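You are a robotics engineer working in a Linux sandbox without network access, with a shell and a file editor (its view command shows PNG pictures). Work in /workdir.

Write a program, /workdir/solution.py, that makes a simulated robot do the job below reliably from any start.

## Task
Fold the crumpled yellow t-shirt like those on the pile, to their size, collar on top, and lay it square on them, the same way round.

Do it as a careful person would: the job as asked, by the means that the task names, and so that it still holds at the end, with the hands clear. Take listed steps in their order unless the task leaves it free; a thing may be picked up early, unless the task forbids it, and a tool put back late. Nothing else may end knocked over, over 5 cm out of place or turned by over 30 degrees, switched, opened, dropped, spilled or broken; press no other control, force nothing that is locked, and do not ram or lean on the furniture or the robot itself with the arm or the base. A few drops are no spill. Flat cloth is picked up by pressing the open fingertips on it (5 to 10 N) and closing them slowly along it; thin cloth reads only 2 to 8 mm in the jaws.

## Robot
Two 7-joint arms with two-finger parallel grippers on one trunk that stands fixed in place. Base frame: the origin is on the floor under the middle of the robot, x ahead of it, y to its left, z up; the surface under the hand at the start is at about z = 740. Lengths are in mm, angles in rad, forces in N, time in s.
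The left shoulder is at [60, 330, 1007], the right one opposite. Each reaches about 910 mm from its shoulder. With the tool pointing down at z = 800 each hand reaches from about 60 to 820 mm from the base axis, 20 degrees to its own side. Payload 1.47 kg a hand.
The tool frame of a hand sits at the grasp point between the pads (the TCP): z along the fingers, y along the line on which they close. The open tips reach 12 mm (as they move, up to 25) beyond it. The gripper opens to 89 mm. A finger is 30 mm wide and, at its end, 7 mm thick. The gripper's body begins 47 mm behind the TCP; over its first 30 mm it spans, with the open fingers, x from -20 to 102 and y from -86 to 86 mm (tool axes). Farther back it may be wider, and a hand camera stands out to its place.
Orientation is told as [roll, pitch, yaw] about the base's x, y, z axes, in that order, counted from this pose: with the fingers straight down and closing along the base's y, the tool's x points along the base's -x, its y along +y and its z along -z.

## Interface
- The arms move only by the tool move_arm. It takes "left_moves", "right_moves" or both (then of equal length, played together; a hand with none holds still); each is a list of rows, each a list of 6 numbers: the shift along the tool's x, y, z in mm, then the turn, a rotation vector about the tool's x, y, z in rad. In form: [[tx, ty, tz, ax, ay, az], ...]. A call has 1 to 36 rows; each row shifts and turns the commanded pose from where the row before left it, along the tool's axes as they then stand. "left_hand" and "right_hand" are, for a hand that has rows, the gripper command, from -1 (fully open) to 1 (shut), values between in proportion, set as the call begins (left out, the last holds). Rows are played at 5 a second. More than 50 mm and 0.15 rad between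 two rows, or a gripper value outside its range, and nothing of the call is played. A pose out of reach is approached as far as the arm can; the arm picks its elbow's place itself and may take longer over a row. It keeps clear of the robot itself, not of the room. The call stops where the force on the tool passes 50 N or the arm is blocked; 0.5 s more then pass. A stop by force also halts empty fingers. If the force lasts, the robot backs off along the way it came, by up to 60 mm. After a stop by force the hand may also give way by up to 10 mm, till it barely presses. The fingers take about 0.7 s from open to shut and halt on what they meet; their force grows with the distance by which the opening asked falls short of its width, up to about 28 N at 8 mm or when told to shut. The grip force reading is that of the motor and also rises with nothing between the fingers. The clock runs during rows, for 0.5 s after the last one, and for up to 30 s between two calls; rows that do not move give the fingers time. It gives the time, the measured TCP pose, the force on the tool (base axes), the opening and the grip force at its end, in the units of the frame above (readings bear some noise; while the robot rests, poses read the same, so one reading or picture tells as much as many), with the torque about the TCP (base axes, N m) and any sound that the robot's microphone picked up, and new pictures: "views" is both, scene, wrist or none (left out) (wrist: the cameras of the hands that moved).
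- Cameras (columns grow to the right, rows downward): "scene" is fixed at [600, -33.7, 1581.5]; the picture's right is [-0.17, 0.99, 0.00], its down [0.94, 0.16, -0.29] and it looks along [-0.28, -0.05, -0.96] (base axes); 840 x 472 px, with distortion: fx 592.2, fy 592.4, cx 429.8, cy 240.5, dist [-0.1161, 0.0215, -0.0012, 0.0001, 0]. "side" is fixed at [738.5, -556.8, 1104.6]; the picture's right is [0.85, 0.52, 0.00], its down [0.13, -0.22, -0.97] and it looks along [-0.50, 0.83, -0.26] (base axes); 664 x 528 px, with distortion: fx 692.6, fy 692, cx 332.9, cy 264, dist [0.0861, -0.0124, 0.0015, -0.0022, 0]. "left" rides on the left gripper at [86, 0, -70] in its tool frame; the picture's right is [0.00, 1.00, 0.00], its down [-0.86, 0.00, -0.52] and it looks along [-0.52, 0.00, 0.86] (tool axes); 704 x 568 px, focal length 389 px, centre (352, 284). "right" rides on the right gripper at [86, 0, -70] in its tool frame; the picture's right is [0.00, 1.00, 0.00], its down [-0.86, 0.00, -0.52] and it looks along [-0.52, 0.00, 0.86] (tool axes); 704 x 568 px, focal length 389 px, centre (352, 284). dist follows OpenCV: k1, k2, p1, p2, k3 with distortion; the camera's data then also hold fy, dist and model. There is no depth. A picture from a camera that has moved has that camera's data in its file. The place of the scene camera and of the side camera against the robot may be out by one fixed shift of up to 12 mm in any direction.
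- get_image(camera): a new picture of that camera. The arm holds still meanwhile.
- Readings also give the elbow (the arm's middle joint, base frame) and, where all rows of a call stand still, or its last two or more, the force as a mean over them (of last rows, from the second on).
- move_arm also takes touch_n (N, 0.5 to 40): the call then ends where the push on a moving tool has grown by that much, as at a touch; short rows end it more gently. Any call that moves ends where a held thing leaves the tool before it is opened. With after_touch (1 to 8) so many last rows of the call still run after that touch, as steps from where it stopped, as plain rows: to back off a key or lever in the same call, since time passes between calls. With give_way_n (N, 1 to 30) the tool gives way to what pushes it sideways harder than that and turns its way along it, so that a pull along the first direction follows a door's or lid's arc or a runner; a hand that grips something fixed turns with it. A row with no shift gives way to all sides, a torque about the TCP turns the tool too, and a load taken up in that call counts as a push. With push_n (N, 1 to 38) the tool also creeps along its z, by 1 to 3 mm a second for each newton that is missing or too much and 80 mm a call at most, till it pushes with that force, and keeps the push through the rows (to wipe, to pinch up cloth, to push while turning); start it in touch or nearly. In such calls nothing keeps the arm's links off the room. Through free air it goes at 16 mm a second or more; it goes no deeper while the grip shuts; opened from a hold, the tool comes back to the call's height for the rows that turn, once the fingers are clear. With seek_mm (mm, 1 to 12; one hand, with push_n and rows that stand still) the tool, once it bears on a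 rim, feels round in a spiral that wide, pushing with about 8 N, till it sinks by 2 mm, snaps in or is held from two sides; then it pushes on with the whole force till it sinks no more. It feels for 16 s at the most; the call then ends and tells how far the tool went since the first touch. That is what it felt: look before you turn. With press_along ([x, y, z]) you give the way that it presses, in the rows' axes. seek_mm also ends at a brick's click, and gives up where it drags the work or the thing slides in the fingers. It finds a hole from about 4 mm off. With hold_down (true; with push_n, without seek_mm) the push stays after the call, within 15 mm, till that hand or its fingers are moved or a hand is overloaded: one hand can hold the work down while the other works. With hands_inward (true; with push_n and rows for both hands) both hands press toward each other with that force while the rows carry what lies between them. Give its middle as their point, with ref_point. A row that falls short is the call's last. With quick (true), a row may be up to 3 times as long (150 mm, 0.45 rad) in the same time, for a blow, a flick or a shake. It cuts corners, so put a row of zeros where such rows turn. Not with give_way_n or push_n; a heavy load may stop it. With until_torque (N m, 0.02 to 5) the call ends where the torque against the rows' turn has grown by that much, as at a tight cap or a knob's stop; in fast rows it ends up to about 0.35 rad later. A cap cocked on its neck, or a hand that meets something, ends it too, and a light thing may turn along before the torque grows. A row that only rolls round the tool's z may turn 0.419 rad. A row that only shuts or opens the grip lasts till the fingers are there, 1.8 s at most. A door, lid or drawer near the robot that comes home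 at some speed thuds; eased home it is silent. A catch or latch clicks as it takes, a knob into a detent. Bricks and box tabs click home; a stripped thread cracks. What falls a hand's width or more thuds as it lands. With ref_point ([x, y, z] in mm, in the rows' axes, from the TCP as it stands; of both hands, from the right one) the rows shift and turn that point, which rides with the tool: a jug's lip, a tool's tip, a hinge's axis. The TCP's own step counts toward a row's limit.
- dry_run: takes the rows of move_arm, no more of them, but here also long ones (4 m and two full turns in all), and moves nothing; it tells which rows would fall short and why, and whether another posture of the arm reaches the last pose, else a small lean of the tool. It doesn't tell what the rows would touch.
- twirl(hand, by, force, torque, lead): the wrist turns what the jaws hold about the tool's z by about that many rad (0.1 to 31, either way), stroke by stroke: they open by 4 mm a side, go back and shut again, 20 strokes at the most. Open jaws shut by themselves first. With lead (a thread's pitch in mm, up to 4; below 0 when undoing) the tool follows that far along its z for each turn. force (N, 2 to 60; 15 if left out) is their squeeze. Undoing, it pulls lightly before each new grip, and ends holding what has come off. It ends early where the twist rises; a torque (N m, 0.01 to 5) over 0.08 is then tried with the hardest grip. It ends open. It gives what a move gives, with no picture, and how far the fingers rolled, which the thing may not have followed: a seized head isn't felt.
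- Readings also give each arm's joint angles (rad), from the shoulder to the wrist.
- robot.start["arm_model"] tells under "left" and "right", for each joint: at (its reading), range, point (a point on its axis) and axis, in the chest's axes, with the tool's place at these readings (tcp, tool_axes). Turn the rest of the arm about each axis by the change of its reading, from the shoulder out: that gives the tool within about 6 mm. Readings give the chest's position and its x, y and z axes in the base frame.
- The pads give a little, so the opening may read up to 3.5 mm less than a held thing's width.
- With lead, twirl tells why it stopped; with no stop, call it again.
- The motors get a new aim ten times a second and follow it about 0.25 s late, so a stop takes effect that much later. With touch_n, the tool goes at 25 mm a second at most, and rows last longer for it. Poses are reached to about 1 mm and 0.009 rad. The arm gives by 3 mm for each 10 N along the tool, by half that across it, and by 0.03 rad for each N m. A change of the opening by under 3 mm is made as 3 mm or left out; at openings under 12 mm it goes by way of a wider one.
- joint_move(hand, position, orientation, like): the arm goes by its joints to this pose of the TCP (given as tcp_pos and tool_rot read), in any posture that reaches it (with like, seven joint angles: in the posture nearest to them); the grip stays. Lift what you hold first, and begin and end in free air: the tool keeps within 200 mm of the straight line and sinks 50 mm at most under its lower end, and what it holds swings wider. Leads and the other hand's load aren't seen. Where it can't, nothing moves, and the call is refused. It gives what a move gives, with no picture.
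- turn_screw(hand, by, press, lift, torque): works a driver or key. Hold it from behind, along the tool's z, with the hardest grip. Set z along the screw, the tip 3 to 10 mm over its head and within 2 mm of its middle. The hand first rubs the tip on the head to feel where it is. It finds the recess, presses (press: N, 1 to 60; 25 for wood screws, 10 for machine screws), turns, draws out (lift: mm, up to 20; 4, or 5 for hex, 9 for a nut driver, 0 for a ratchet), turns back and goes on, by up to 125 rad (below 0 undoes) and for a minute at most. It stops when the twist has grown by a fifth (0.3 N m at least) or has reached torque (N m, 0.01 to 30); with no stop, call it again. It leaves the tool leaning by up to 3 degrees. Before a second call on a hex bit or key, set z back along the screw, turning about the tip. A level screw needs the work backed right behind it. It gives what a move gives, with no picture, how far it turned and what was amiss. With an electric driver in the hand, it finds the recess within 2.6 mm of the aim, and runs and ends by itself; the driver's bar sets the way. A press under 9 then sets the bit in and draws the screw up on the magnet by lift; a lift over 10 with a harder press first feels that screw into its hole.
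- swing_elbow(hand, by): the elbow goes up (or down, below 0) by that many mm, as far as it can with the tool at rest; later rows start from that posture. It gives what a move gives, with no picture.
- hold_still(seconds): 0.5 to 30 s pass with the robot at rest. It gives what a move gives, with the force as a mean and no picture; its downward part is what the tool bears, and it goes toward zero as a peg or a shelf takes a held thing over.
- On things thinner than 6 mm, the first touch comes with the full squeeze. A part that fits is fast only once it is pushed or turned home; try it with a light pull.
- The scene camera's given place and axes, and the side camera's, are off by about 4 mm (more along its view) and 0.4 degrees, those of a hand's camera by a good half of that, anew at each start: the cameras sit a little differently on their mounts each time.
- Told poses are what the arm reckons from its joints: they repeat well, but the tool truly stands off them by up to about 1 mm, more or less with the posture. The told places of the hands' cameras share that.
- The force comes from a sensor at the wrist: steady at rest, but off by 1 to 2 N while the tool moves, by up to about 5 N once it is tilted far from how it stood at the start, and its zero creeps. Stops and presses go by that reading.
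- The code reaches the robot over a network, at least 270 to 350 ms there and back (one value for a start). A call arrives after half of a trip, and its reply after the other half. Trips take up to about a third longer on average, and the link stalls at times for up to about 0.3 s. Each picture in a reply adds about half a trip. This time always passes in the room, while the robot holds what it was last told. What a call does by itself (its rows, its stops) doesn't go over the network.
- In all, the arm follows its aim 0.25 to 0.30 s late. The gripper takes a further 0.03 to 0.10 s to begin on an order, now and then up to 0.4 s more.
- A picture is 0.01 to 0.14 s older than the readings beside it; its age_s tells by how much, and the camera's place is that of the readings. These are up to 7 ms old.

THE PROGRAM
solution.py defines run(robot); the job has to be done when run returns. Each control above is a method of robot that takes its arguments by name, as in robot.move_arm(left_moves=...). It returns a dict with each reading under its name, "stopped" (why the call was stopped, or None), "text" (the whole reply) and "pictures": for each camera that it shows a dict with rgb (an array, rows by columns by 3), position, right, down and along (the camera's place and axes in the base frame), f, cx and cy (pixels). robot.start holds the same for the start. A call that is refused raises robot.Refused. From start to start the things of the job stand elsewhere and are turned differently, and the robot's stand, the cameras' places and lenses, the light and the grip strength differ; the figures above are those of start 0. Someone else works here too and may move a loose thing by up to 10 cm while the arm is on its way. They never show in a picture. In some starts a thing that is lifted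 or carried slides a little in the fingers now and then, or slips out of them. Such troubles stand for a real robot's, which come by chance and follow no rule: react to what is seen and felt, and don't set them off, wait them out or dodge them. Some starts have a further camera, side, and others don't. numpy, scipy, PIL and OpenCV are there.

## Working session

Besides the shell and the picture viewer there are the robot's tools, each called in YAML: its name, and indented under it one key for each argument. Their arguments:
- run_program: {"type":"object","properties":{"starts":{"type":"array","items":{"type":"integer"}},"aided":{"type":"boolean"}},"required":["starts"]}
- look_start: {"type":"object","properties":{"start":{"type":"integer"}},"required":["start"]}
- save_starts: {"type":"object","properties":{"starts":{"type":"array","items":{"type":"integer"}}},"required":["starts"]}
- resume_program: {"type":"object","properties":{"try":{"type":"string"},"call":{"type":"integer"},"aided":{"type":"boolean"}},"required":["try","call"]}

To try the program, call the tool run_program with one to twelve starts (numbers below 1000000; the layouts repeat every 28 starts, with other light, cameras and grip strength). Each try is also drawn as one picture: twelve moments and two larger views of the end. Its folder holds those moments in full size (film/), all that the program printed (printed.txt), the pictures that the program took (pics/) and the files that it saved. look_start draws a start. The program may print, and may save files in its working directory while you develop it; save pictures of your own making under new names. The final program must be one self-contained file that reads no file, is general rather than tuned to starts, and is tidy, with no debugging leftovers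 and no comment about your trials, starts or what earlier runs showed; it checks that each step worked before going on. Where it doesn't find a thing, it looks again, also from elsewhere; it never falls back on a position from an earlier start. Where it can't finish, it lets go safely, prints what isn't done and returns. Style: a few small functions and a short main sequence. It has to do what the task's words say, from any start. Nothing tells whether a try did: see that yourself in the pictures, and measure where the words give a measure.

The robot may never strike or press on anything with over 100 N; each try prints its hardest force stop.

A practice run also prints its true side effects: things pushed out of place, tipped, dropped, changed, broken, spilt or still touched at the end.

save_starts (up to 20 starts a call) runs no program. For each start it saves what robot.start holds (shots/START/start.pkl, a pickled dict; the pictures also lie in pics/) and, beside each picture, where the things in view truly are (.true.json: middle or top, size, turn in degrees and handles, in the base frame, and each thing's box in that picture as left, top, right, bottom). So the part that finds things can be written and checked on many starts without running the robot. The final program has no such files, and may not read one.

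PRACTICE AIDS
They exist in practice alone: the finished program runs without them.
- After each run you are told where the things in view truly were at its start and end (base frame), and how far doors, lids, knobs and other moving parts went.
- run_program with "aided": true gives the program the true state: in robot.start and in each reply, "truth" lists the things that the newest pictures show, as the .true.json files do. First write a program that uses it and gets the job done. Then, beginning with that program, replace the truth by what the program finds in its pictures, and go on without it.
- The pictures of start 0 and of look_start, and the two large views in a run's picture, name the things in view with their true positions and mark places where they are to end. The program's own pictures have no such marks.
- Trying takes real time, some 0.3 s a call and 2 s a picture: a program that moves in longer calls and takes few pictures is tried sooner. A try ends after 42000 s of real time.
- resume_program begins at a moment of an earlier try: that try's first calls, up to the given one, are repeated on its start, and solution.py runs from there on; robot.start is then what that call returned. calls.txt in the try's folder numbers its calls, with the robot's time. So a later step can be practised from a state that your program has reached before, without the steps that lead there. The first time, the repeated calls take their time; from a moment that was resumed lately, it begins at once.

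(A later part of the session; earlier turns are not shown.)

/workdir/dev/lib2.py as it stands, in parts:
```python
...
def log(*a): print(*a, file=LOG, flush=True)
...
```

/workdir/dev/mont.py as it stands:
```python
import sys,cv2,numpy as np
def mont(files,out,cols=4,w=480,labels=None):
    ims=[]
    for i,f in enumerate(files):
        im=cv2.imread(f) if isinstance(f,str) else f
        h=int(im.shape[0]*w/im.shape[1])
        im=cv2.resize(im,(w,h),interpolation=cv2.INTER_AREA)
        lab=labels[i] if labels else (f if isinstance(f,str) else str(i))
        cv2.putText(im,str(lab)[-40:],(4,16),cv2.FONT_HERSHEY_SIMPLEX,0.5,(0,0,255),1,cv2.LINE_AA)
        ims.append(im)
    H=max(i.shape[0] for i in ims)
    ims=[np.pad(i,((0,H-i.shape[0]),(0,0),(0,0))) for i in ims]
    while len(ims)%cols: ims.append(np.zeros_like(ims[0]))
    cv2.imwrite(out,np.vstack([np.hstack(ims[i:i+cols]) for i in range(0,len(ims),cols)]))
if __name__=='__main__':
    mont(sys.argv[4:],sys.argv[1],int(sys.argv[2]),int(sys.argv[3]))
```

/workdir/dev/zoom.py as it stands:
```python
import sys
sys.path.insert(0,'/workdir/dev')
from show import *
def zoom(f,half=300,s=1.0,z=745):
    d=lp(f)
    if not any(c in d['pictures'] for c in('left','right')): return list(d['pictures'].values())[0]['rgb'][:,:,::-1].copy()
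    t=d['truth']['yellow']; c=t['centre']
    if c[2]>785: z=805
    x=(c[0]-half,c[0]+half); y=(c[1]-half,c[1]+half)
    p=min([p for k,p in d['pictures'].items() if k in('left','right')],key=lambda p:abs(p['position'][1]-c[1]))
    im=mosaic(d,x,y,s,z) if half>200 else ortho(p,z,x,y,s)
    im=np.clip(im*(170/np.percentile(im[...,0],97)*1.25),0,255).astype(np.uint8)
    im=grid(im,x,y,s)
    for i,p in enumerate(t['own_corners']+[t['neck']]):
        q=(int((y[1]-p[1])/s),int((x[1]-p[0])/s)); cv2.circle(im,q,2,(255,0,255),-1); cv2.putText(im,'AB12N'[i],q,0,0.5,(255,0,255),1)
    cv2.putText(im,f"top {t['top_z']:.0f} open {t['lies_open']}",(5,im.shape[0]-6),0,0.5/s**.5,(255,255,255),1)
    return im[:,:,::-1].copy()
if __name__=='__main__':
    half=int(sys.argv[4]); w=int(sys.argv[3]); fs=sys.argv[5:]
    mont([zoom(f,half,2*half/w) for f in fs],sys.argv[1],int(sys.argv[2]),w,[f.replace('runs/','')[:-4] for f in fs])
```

View /tmp/a.png

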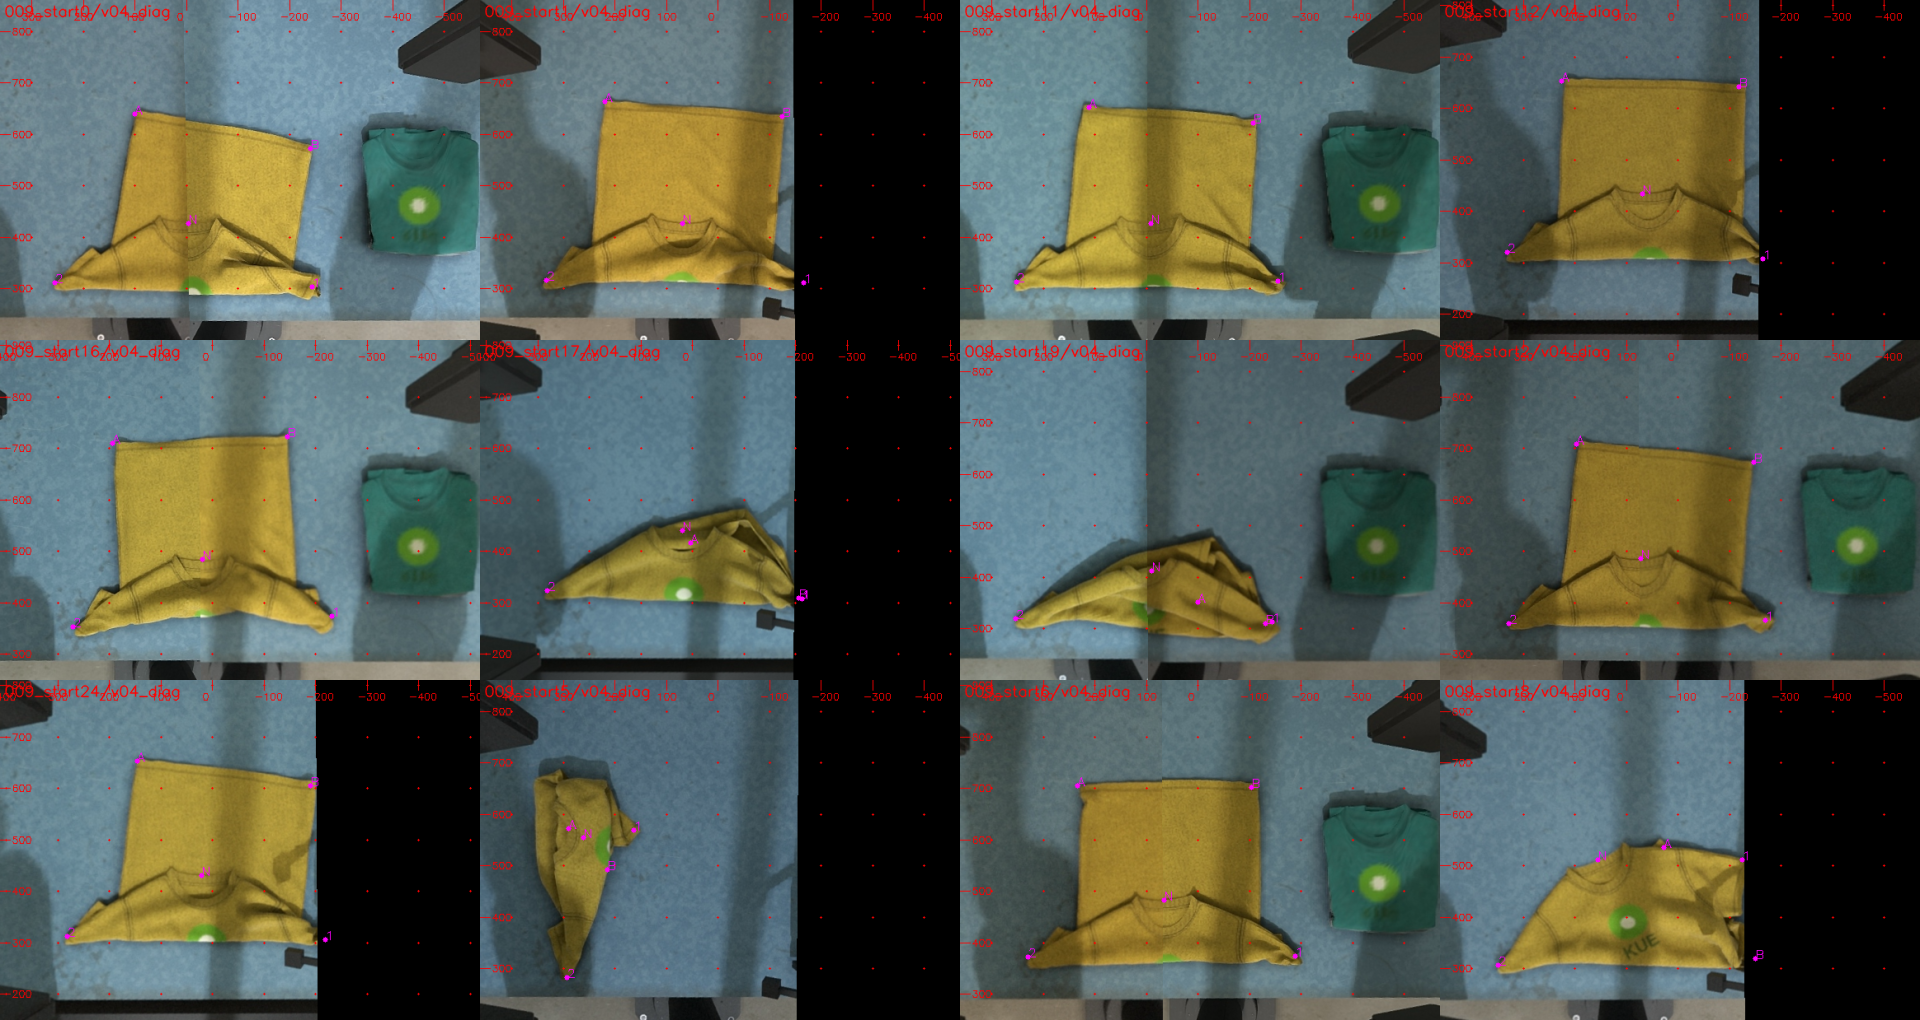

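```bash
cd /workdir; python3 dev/show.py /tmp/a.png 4 400 runs/009_*/v*_tail.pkl; python3 dev/show.py /tmp/b.png 4 480 runs/009_start8/v0[3-9]*.pkl runs/009_start8/v1*.pkl; grep -E -A1 'shut|drag' runs/009_start{5,17,19,1}/log.txt | cut -c1-210 | grep -v '^--' | sed 's/runs.009_//;s/log.txt//' | head -24
```

```text
start5/:[5] shut t=19.4 real=193 | l [497, 297, 743] [1.36, -0.0, -0.01] F[0.1, 0.7, 5.7] o4.4
start5/-      truth [[440, 145, 746], [469, 191, 742], [505, 132, 741], [499, 308, 755]] neck [538, 203, 742] top 820.0 open 0.2
start5/:[7] drag t=28.6 real=378 | l [705, 423, 1140] [0.95, 1.0, 0.0] F[-0.7, -0.7, -1.1] o4.0
start5/-      truth [[627, 343, 764], [564, 233, 752], [650, 198, 741], [704, 417, 1149]] neck [671, 371, 875] top 1153.0 open 0.22
start5/:[11] shut t=38.5 real=548 | r [646, 222, 755] [1.74, 0.9, -0.0] F[0.1, 0.3, 0.0] o0.0
start5/-      truth [[627, 343, 763], [564, 233, 752], [644, 200, 741], [704, 416, 1149]] neck [670, 372, 875] top 1153.0 open 0.22
start17/:[7] shut t=24.1 real=227 | l [498, 208, 742] [1.89, -0.01, -0.0] F[0.8, 0.4, 6.0] o4.3
start17/-      truth [[509, 54, 746], [518, 107, 742], [574, 66, 741], [492, 228, 744]] neck [578, 144, 742] top 820.0 open 0.19
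start17/:[9] drag t=34.1 real=428 | l [705, 375, 1140] [0.95, 1.0, 0.0] F[0.0, 0.5, -0.6] o4.0
start17/-      truth [[635, 314, 767], [607, 191, 741], [605, 182, 741], [713, 380, 1152]] neck [729, 335, 868] top 1161.0 open 0.21
start17/:[13] shut t=44.4 real=628 | r [603, 197, 743] [1.32, 0.18, 0.0] F[-0.4, -0.3, 5.5] o4.3
start17/-      truth [[635, 312, 765], [604, 195, 741], [601, 186, 746], [712, 380, 1153]] neck [727, 327, 869] top 1161.0 open 0.2
start19/:[5] shut t=17.3 real=117 | l [410, 104, 742] [1.88, -0.01, -0.01] F[0.1, 0.8, 5.8] o3.6
start19/-      truth [[418, -50, 746], [427, 3, 742], [483, -38, 741], [404, 123, 747]] neck [487, 40, 742] top 820.0 open 0.2
start19/:[7] drag t=27.2 real=334 | l [705, 346, 1140] [0.95, 1.0, 0.0] F[-0.7, 0.3, -0.7] o3.6
start19/-      truth [[631, 290, 764], [606, 163, 742], [609, 150, 741], [709, 350, 1154]] neck [705, 295, 872] top 1161.0 open 0.21
start19/:[11] shut t=37.2 real=524 | r [606, 166, 743] [1.27, 0.1, -0.0] F[1.0, 0.4, 5.5] o6.0
start19/-      truth [[632, 285, 763], [607, 166, 742], [604, 156, 742], [709, 349, 1155]] neck [703, 292, 873] top 1162.0 open 0.2
start1/:[6] shut t=23.0 real=193 | l [444, 193, 742] [1.76, -0.0, -0.0] F[-0.9, -0.1, 6.2] o3.9
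start1/-      truth [[419, 37, 746], [439, 87, 742], [485, 35, 741], [441, 209, 743]] neck [506, 110, 742] top 820.0 open 0.19
start1/:[8] drag t=33.6 real=402 | l [705, 424, 1140] [0.95, 1.0, 0.0] F[-0.3, 0.5, -0.4] o3.9
start1/-      truth [[636, 393, 768], [591, 243, 742], [598, 218, 741], [708, 430, 1151]] neck [673, 404, 865] top 1161.0 open 0.19
start1/:[12] shut t=44.4 real=603 | r [599, 236, 744] [1.05, 0.25, -0.0] F[0.3, -1.3, 6.6] o4.5
start1/-      truth [[636, 393, 768], [599, 244, 741], [596, 231, 741], [708, 429, 1151]] neck [674, 405, 865] top 1161.0 open 0.19
```

View /tmp/a.png

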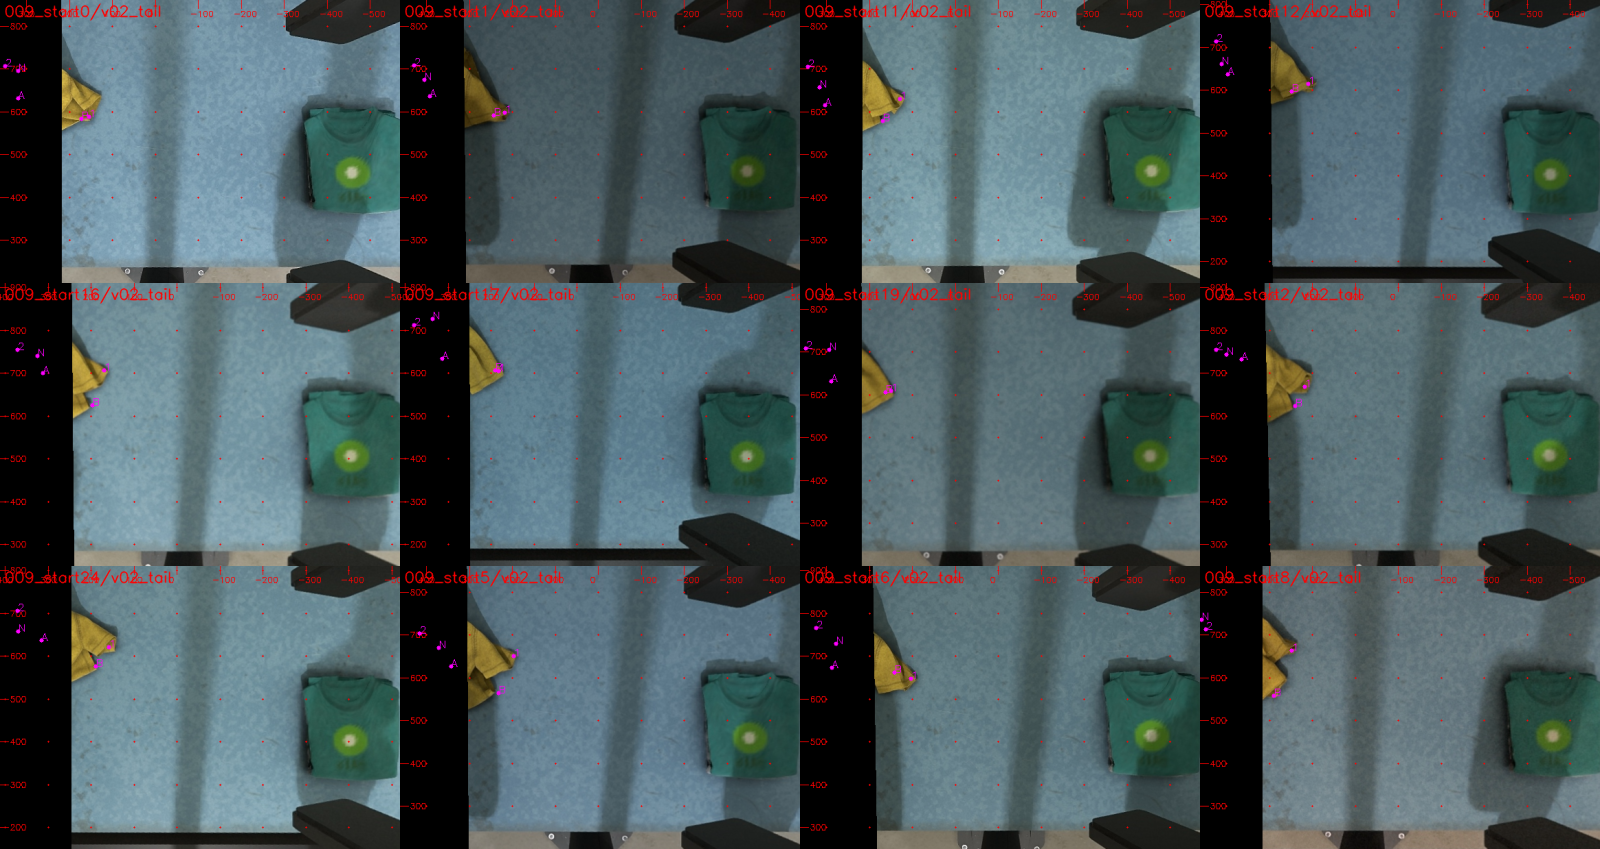

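View /tmp/b.png

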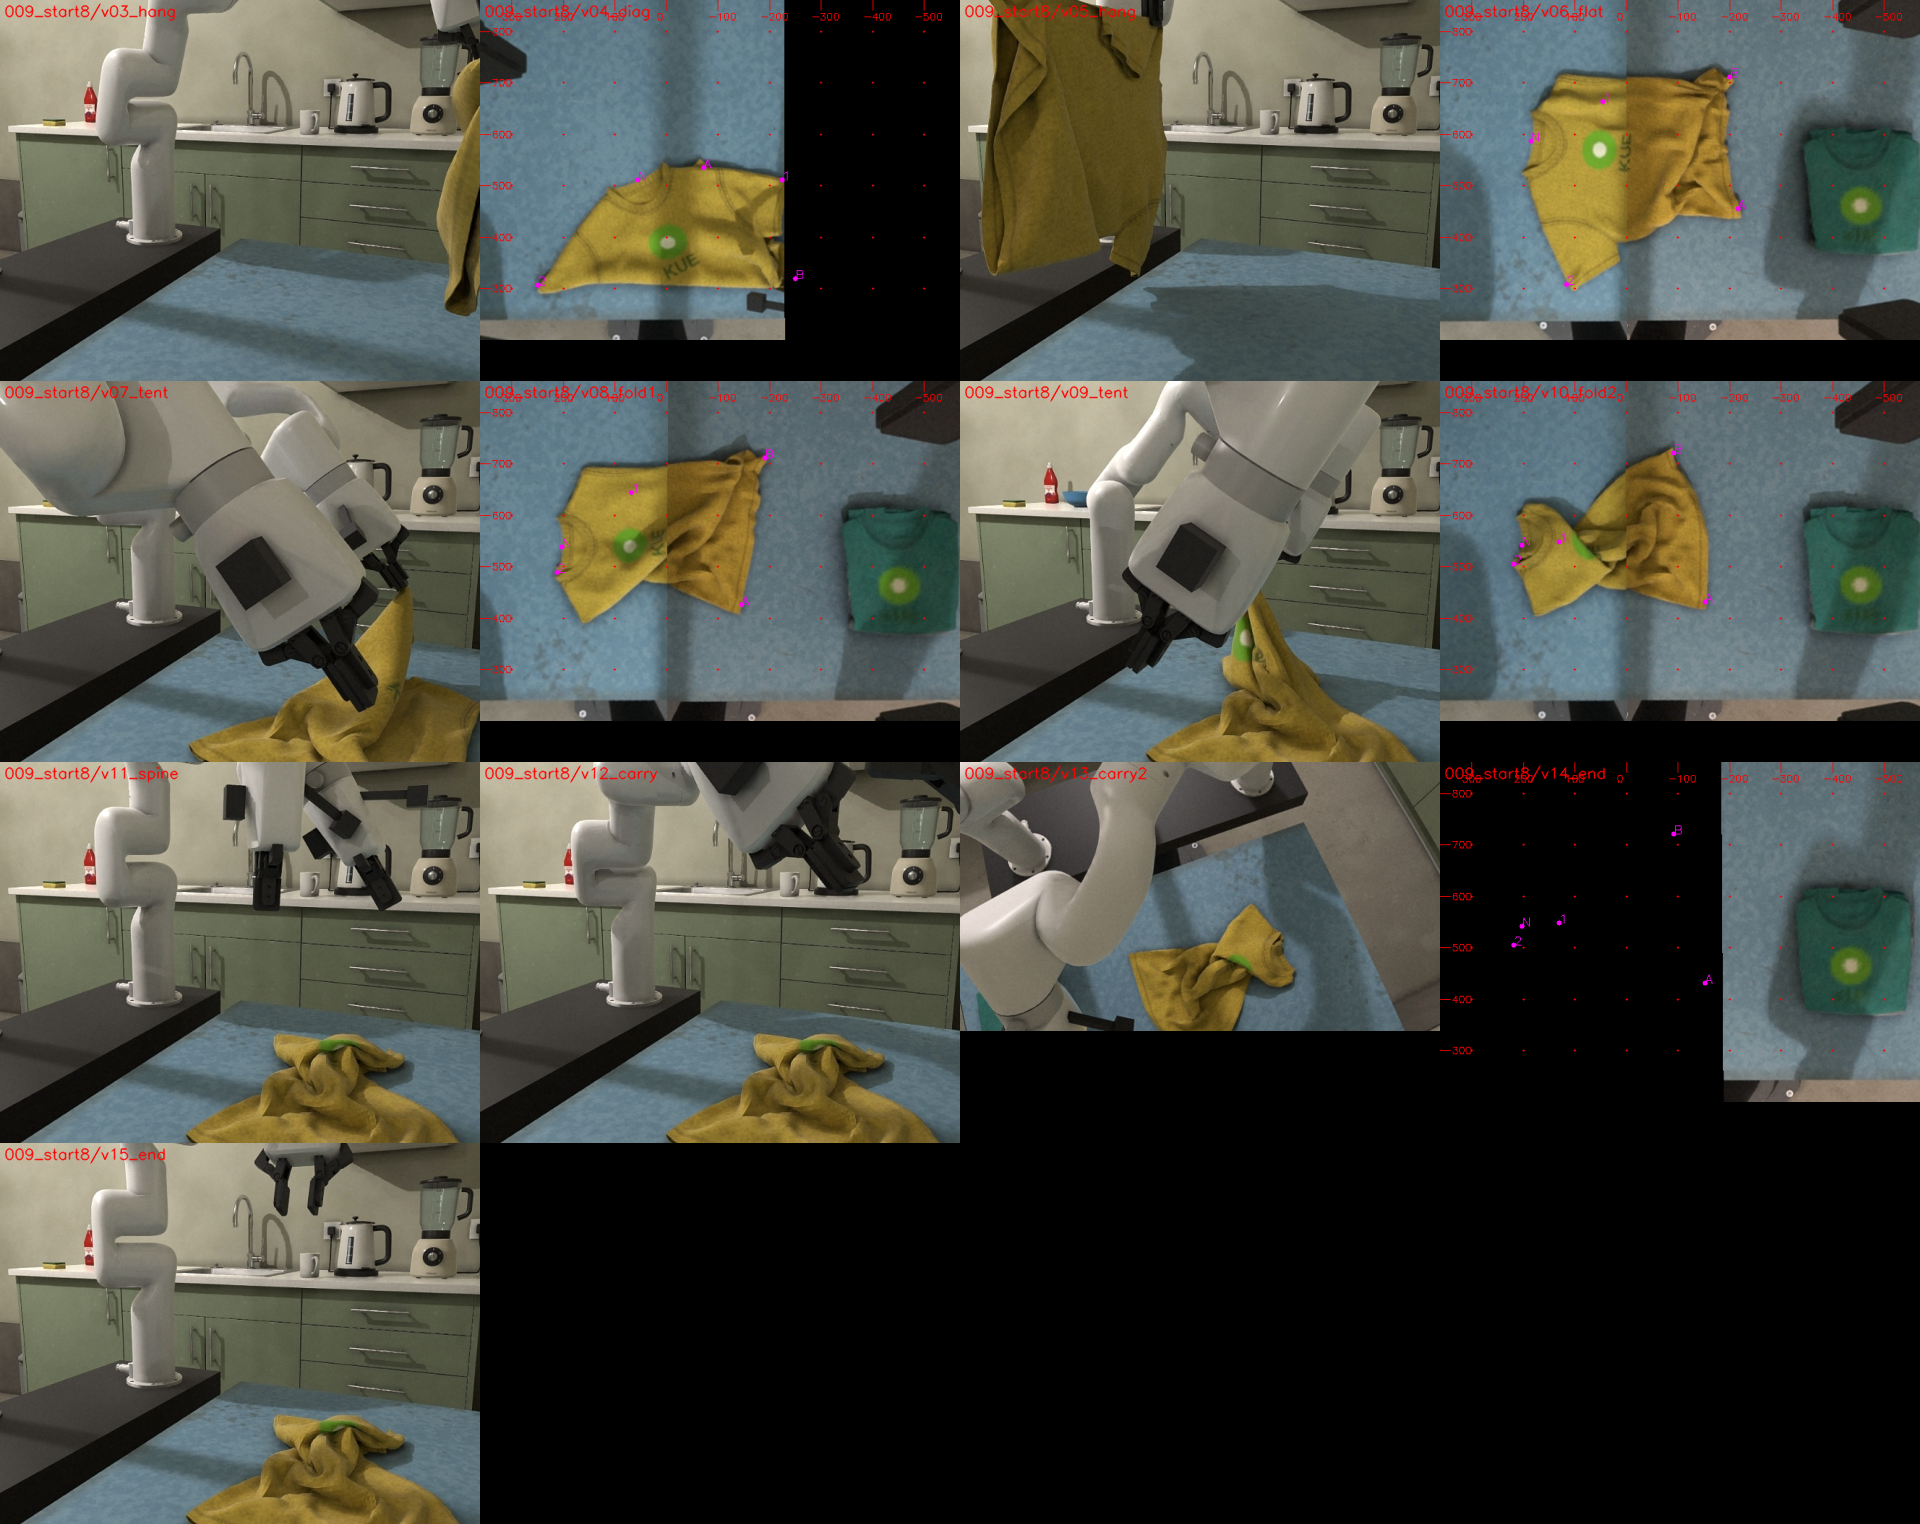

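```bash
cd /workdir; ls runs/005_start0/*.pkl runs/005_start8/*.pkl runs/009_start6/*.pkl runs/009_start6/film | tr '\n' ' '; python3 dev/zoom.py /tmp/a.png 3 600 320 $(ls runs/005_start0/*.pkl | tail -2) runs/009_start6/v*diag.pkl; ls runs/009_*/v*hang*
```

```text
runs/005_start0/v01_start.pkl runs/005_start0/v02_tail.pkl runs/005_start0/v03_hang.pkl runs/005_start0/v04_sleeves.pkl runs/005_start0/v05_hang.pkl runs/005_start0/v06_hem.pkl runs/005_start8/v01_start.pkl runs/005_start8/v02_tail.pkl runs/005_start8/v03_hang.pkl runs/005_start8/v04_diag.pkl runs/005_start8/v05_hang.pkl runs/005_start8/v06_sleeves.pkl runs/009_start6/v01_start.pkl runs/009_start6/v02_tail.pkl runs/009_start6/v03_hang.pkl runs/009_start6/v04_diag.pkl  runs/009_start6/film: 00_0s.png 01_5s.png 02_11s.png 03_18s.png 04_26s.png 05_34s.png 06_40s.png 07_45s.png 08_52s.png 09_58s.png 10_66s.png 11_66s.png runs/009_start0/v03_hang.pkl
runs/009_start1/v03_hang.pkl
runs/009_start11/v03_hang.pkl
runs/009_start12/v03_hang.pkl
runs/009_start16/v03_hang.pkl
runs/009_start17/v03_hang.pkl
runs/009_start19/v03_hang.pkl
runs/009_start2/v03_hang.pkl
runs/009_start24/v03_hang.pkl
runs/009_start5/v03_hang.pkl
runs/009_start6/v03_hang.pkl
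runs/009_start8/v03_hang.pkl
runs/009_start8/v05_hang.pkl
```

View /tmp/a.png

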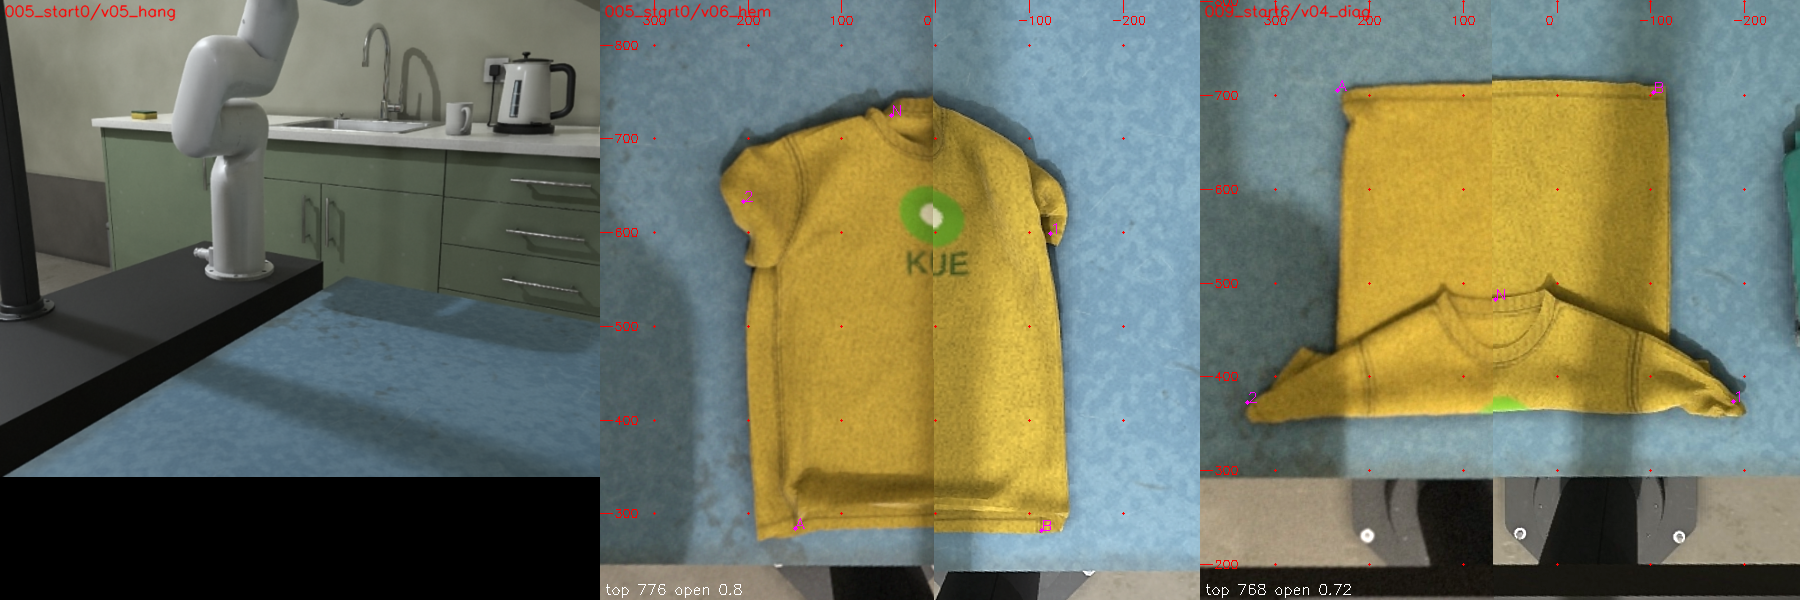

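```bash
cd /workdir; python3 - <<'E'
import re,glob,numpy as np
for f in sorted(glob.glob('runs/009_*/log.txt')):
    L=open(f).read().split('\n'); out=[]
    for key in ('] lift','] drag'):
        i=[k for k,l in enumerate(L) if key in l][0]
        p=np.array(eval(re.search(r'l (\[.*?\])',L[i]).group(1))); t=[l for l in L[i:] if 'truth' in l][0]
        c=np.array(eval(re.search(r'truth (\[\[.*?\]\])',t).group(1)))-p; n=np.array(eval(re.search(r'neck (\[.*?\])',t).group(1)))-p
        if 'drag' in key:
            a=.95; R=np.array([[np.cos(a),np.sin(a),0],[-np.sin(a),np.cos(a),0],[0,0,1]]); c=(c@R.T).round().astype(int); out+=['|| B',c[1,:2].tolist(),'1',c[2,:2].tolist()]
        else: out+=['A',c[0].tolist(),'B',c[1].tolist(),'1',c[2].tolist(),'N',n.tolist()]
    print(f[9:16],*out,[l for l in L if l.startswith('width')][0][6:9])
E
grep -A2 -E 'press|shut' runs/009_start5/log.txt | tail -7 | cut -c1-250; grep -E 'shut' runs/009_start8/log.txt | cut -c1-200
```

```text
start0/ A [-5, 15, -384] B [8, -36, -554] 1 [-48, 2, -509] N [-24, -21, -263] || B [-212, -3] 1 [-223, -17] 463
start1/ A [27, 18, -383] B [27, -49, -552] 1 [-74, -6, -516] N [8, 9, -275] || B [-214, -13] 1 [-230, -33] 469
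start11 A [-24, 37, -389] B [67, -22, -556] 1 [-86, -17, -517] N [-17, 12, -273] || B [-218, 0] 1 [-220, -64] 471
start12 A [28, 25, -377] B [25, -43, -545] 1 [-75, -7, -511] N [22, 26, -268] || B [-200, -11] 1 [-222, -48] 470
start16 A [-37, 34, -385] B [53, -16, -550] 1 [-57, -53, -512] N [-23, -10, -266] || B [-216, 1] 1 [-191, -81] 431
start17 A [-21, 36, -383] B [29, -62, -549] 1 [-46, 8, -514] N [-12, -32, -272] || B [-207, -27] 1 [-215, -31] 459
start19 A [-15, 50, -382] B [34, -50, -549] 1 [-56, -2, -512] N [-22, -24, -269] || B [-206, -26] 1 [-215, -36] 460
start2/ A [-6, 19, -395] B [26, 60, -562] 1 [10, -57, -513] N [-1, 7, -273] || B [-223, 0] 1 [-216, -49] 457
start24 A [-4, 29, -390] B [46, -12, -557] 1 [-52, -42, -519] N [15, 30, -273] || B [-222, 0] 1 [-221, -56] 473
start5/ A [-32, 40, -394] B [44, -1, -564] 1 [-61, -51, -518] N [-22, 4, -270] || B [-237, 4] 1 [-215, -86] 461
start6/ A [1, 61, -377] B [32, -55, -546] 1 [-80, 18, -508] N [-20, 7, -269] || B [-197, -23] 1 [-238, -34] 478
start8/ A [34, -11, -390] B [35, 13, -555] 1 [-21, -85, -513] N [34, -30, -273] || B [-214, 31] 1 [-187, -79] 458
[6] lift t=24.1 real=294 | l [350, -73, 1340] [0.0, 1.0, 0.0] F[-0.5, -0.4, -0.9] o4.0
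--
[10] press t=37.0 real=520 | r [646, 220, 757] [1.74, 0.9, -0.0] F[-0.4, 0.0, 0.0] o40.4
      truth [[627, 343, 763], [564, 233, 752], [650, 199, 741], [704, 416, 1149]] neck [670, 372, 875] top 1153.0 open 0.22
[11] shut t=38.5 real=548 | r [646, 222, 755] [1.74, 0.9, -0.0] F[0.1, 0.3, 0.0] o0.0
      truth [[627, 343, 763], [564, 233, 752], [644, 200, 741], [704, 416, 1149]] neck [670, 372, 875] top 1153.0 open 0.22
[12] lift t=41.9 real=616 | l [710, 179, 1098] [1.57, -0.05, -0.27] F[-0.2, -0.1, -0.2] o4.0 | r [710, -28, 1104] [1.57, 0.18, -0.4] F[0.0, 0.6, -0.9] o0.0
[6] shut t=22.6 real=200 | l [483, 102, 742] [1.32, -0.01, -0.01] F[0.0, -0.4, 6.7] o4.1
[12] shut t=42.3 real=584 | r [576, 192, 744] [0.35, 0.07, 0.0] F[0.6, 0.8, 5.2] o3.6
[22] shut t=78.0 real=1227 | l [517, -108, 744] [-2.62, -0.0, -0.0] F[-1.4, 0.9, 7.0] o4.1
[32] shut t=107.1 real=1439 | l [431, 148, 742] [-1.52, 0.01, 0.01] F[-0.1, 0.1, 5.7] o2.4 | r [451, -267, 739] [1.63, -0.0, -0.0] F[-1.5, -0.7, 5.5] o0.0
[41] shut t=132.0 real=1559 | l [619, 176, 742] [-1.48, -0.0, 0.0] F[-0.4, 0.0, 5.3] o3.6 | r [654, -237, 740] [1.65, -0.0, -0.0] F[-1.6, -0.3, 6.1] o0.0
[51] shut t=157.7 real=1696 | l [602, 84, 890] [0.03, 0.56, 0.01] F[-0.7, 0.2, 0.2] o0.0 | r [471, -38, 879] [0.55, -0.04, -0.0] F[0.4, -0.1, -0.1] o0.0
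```

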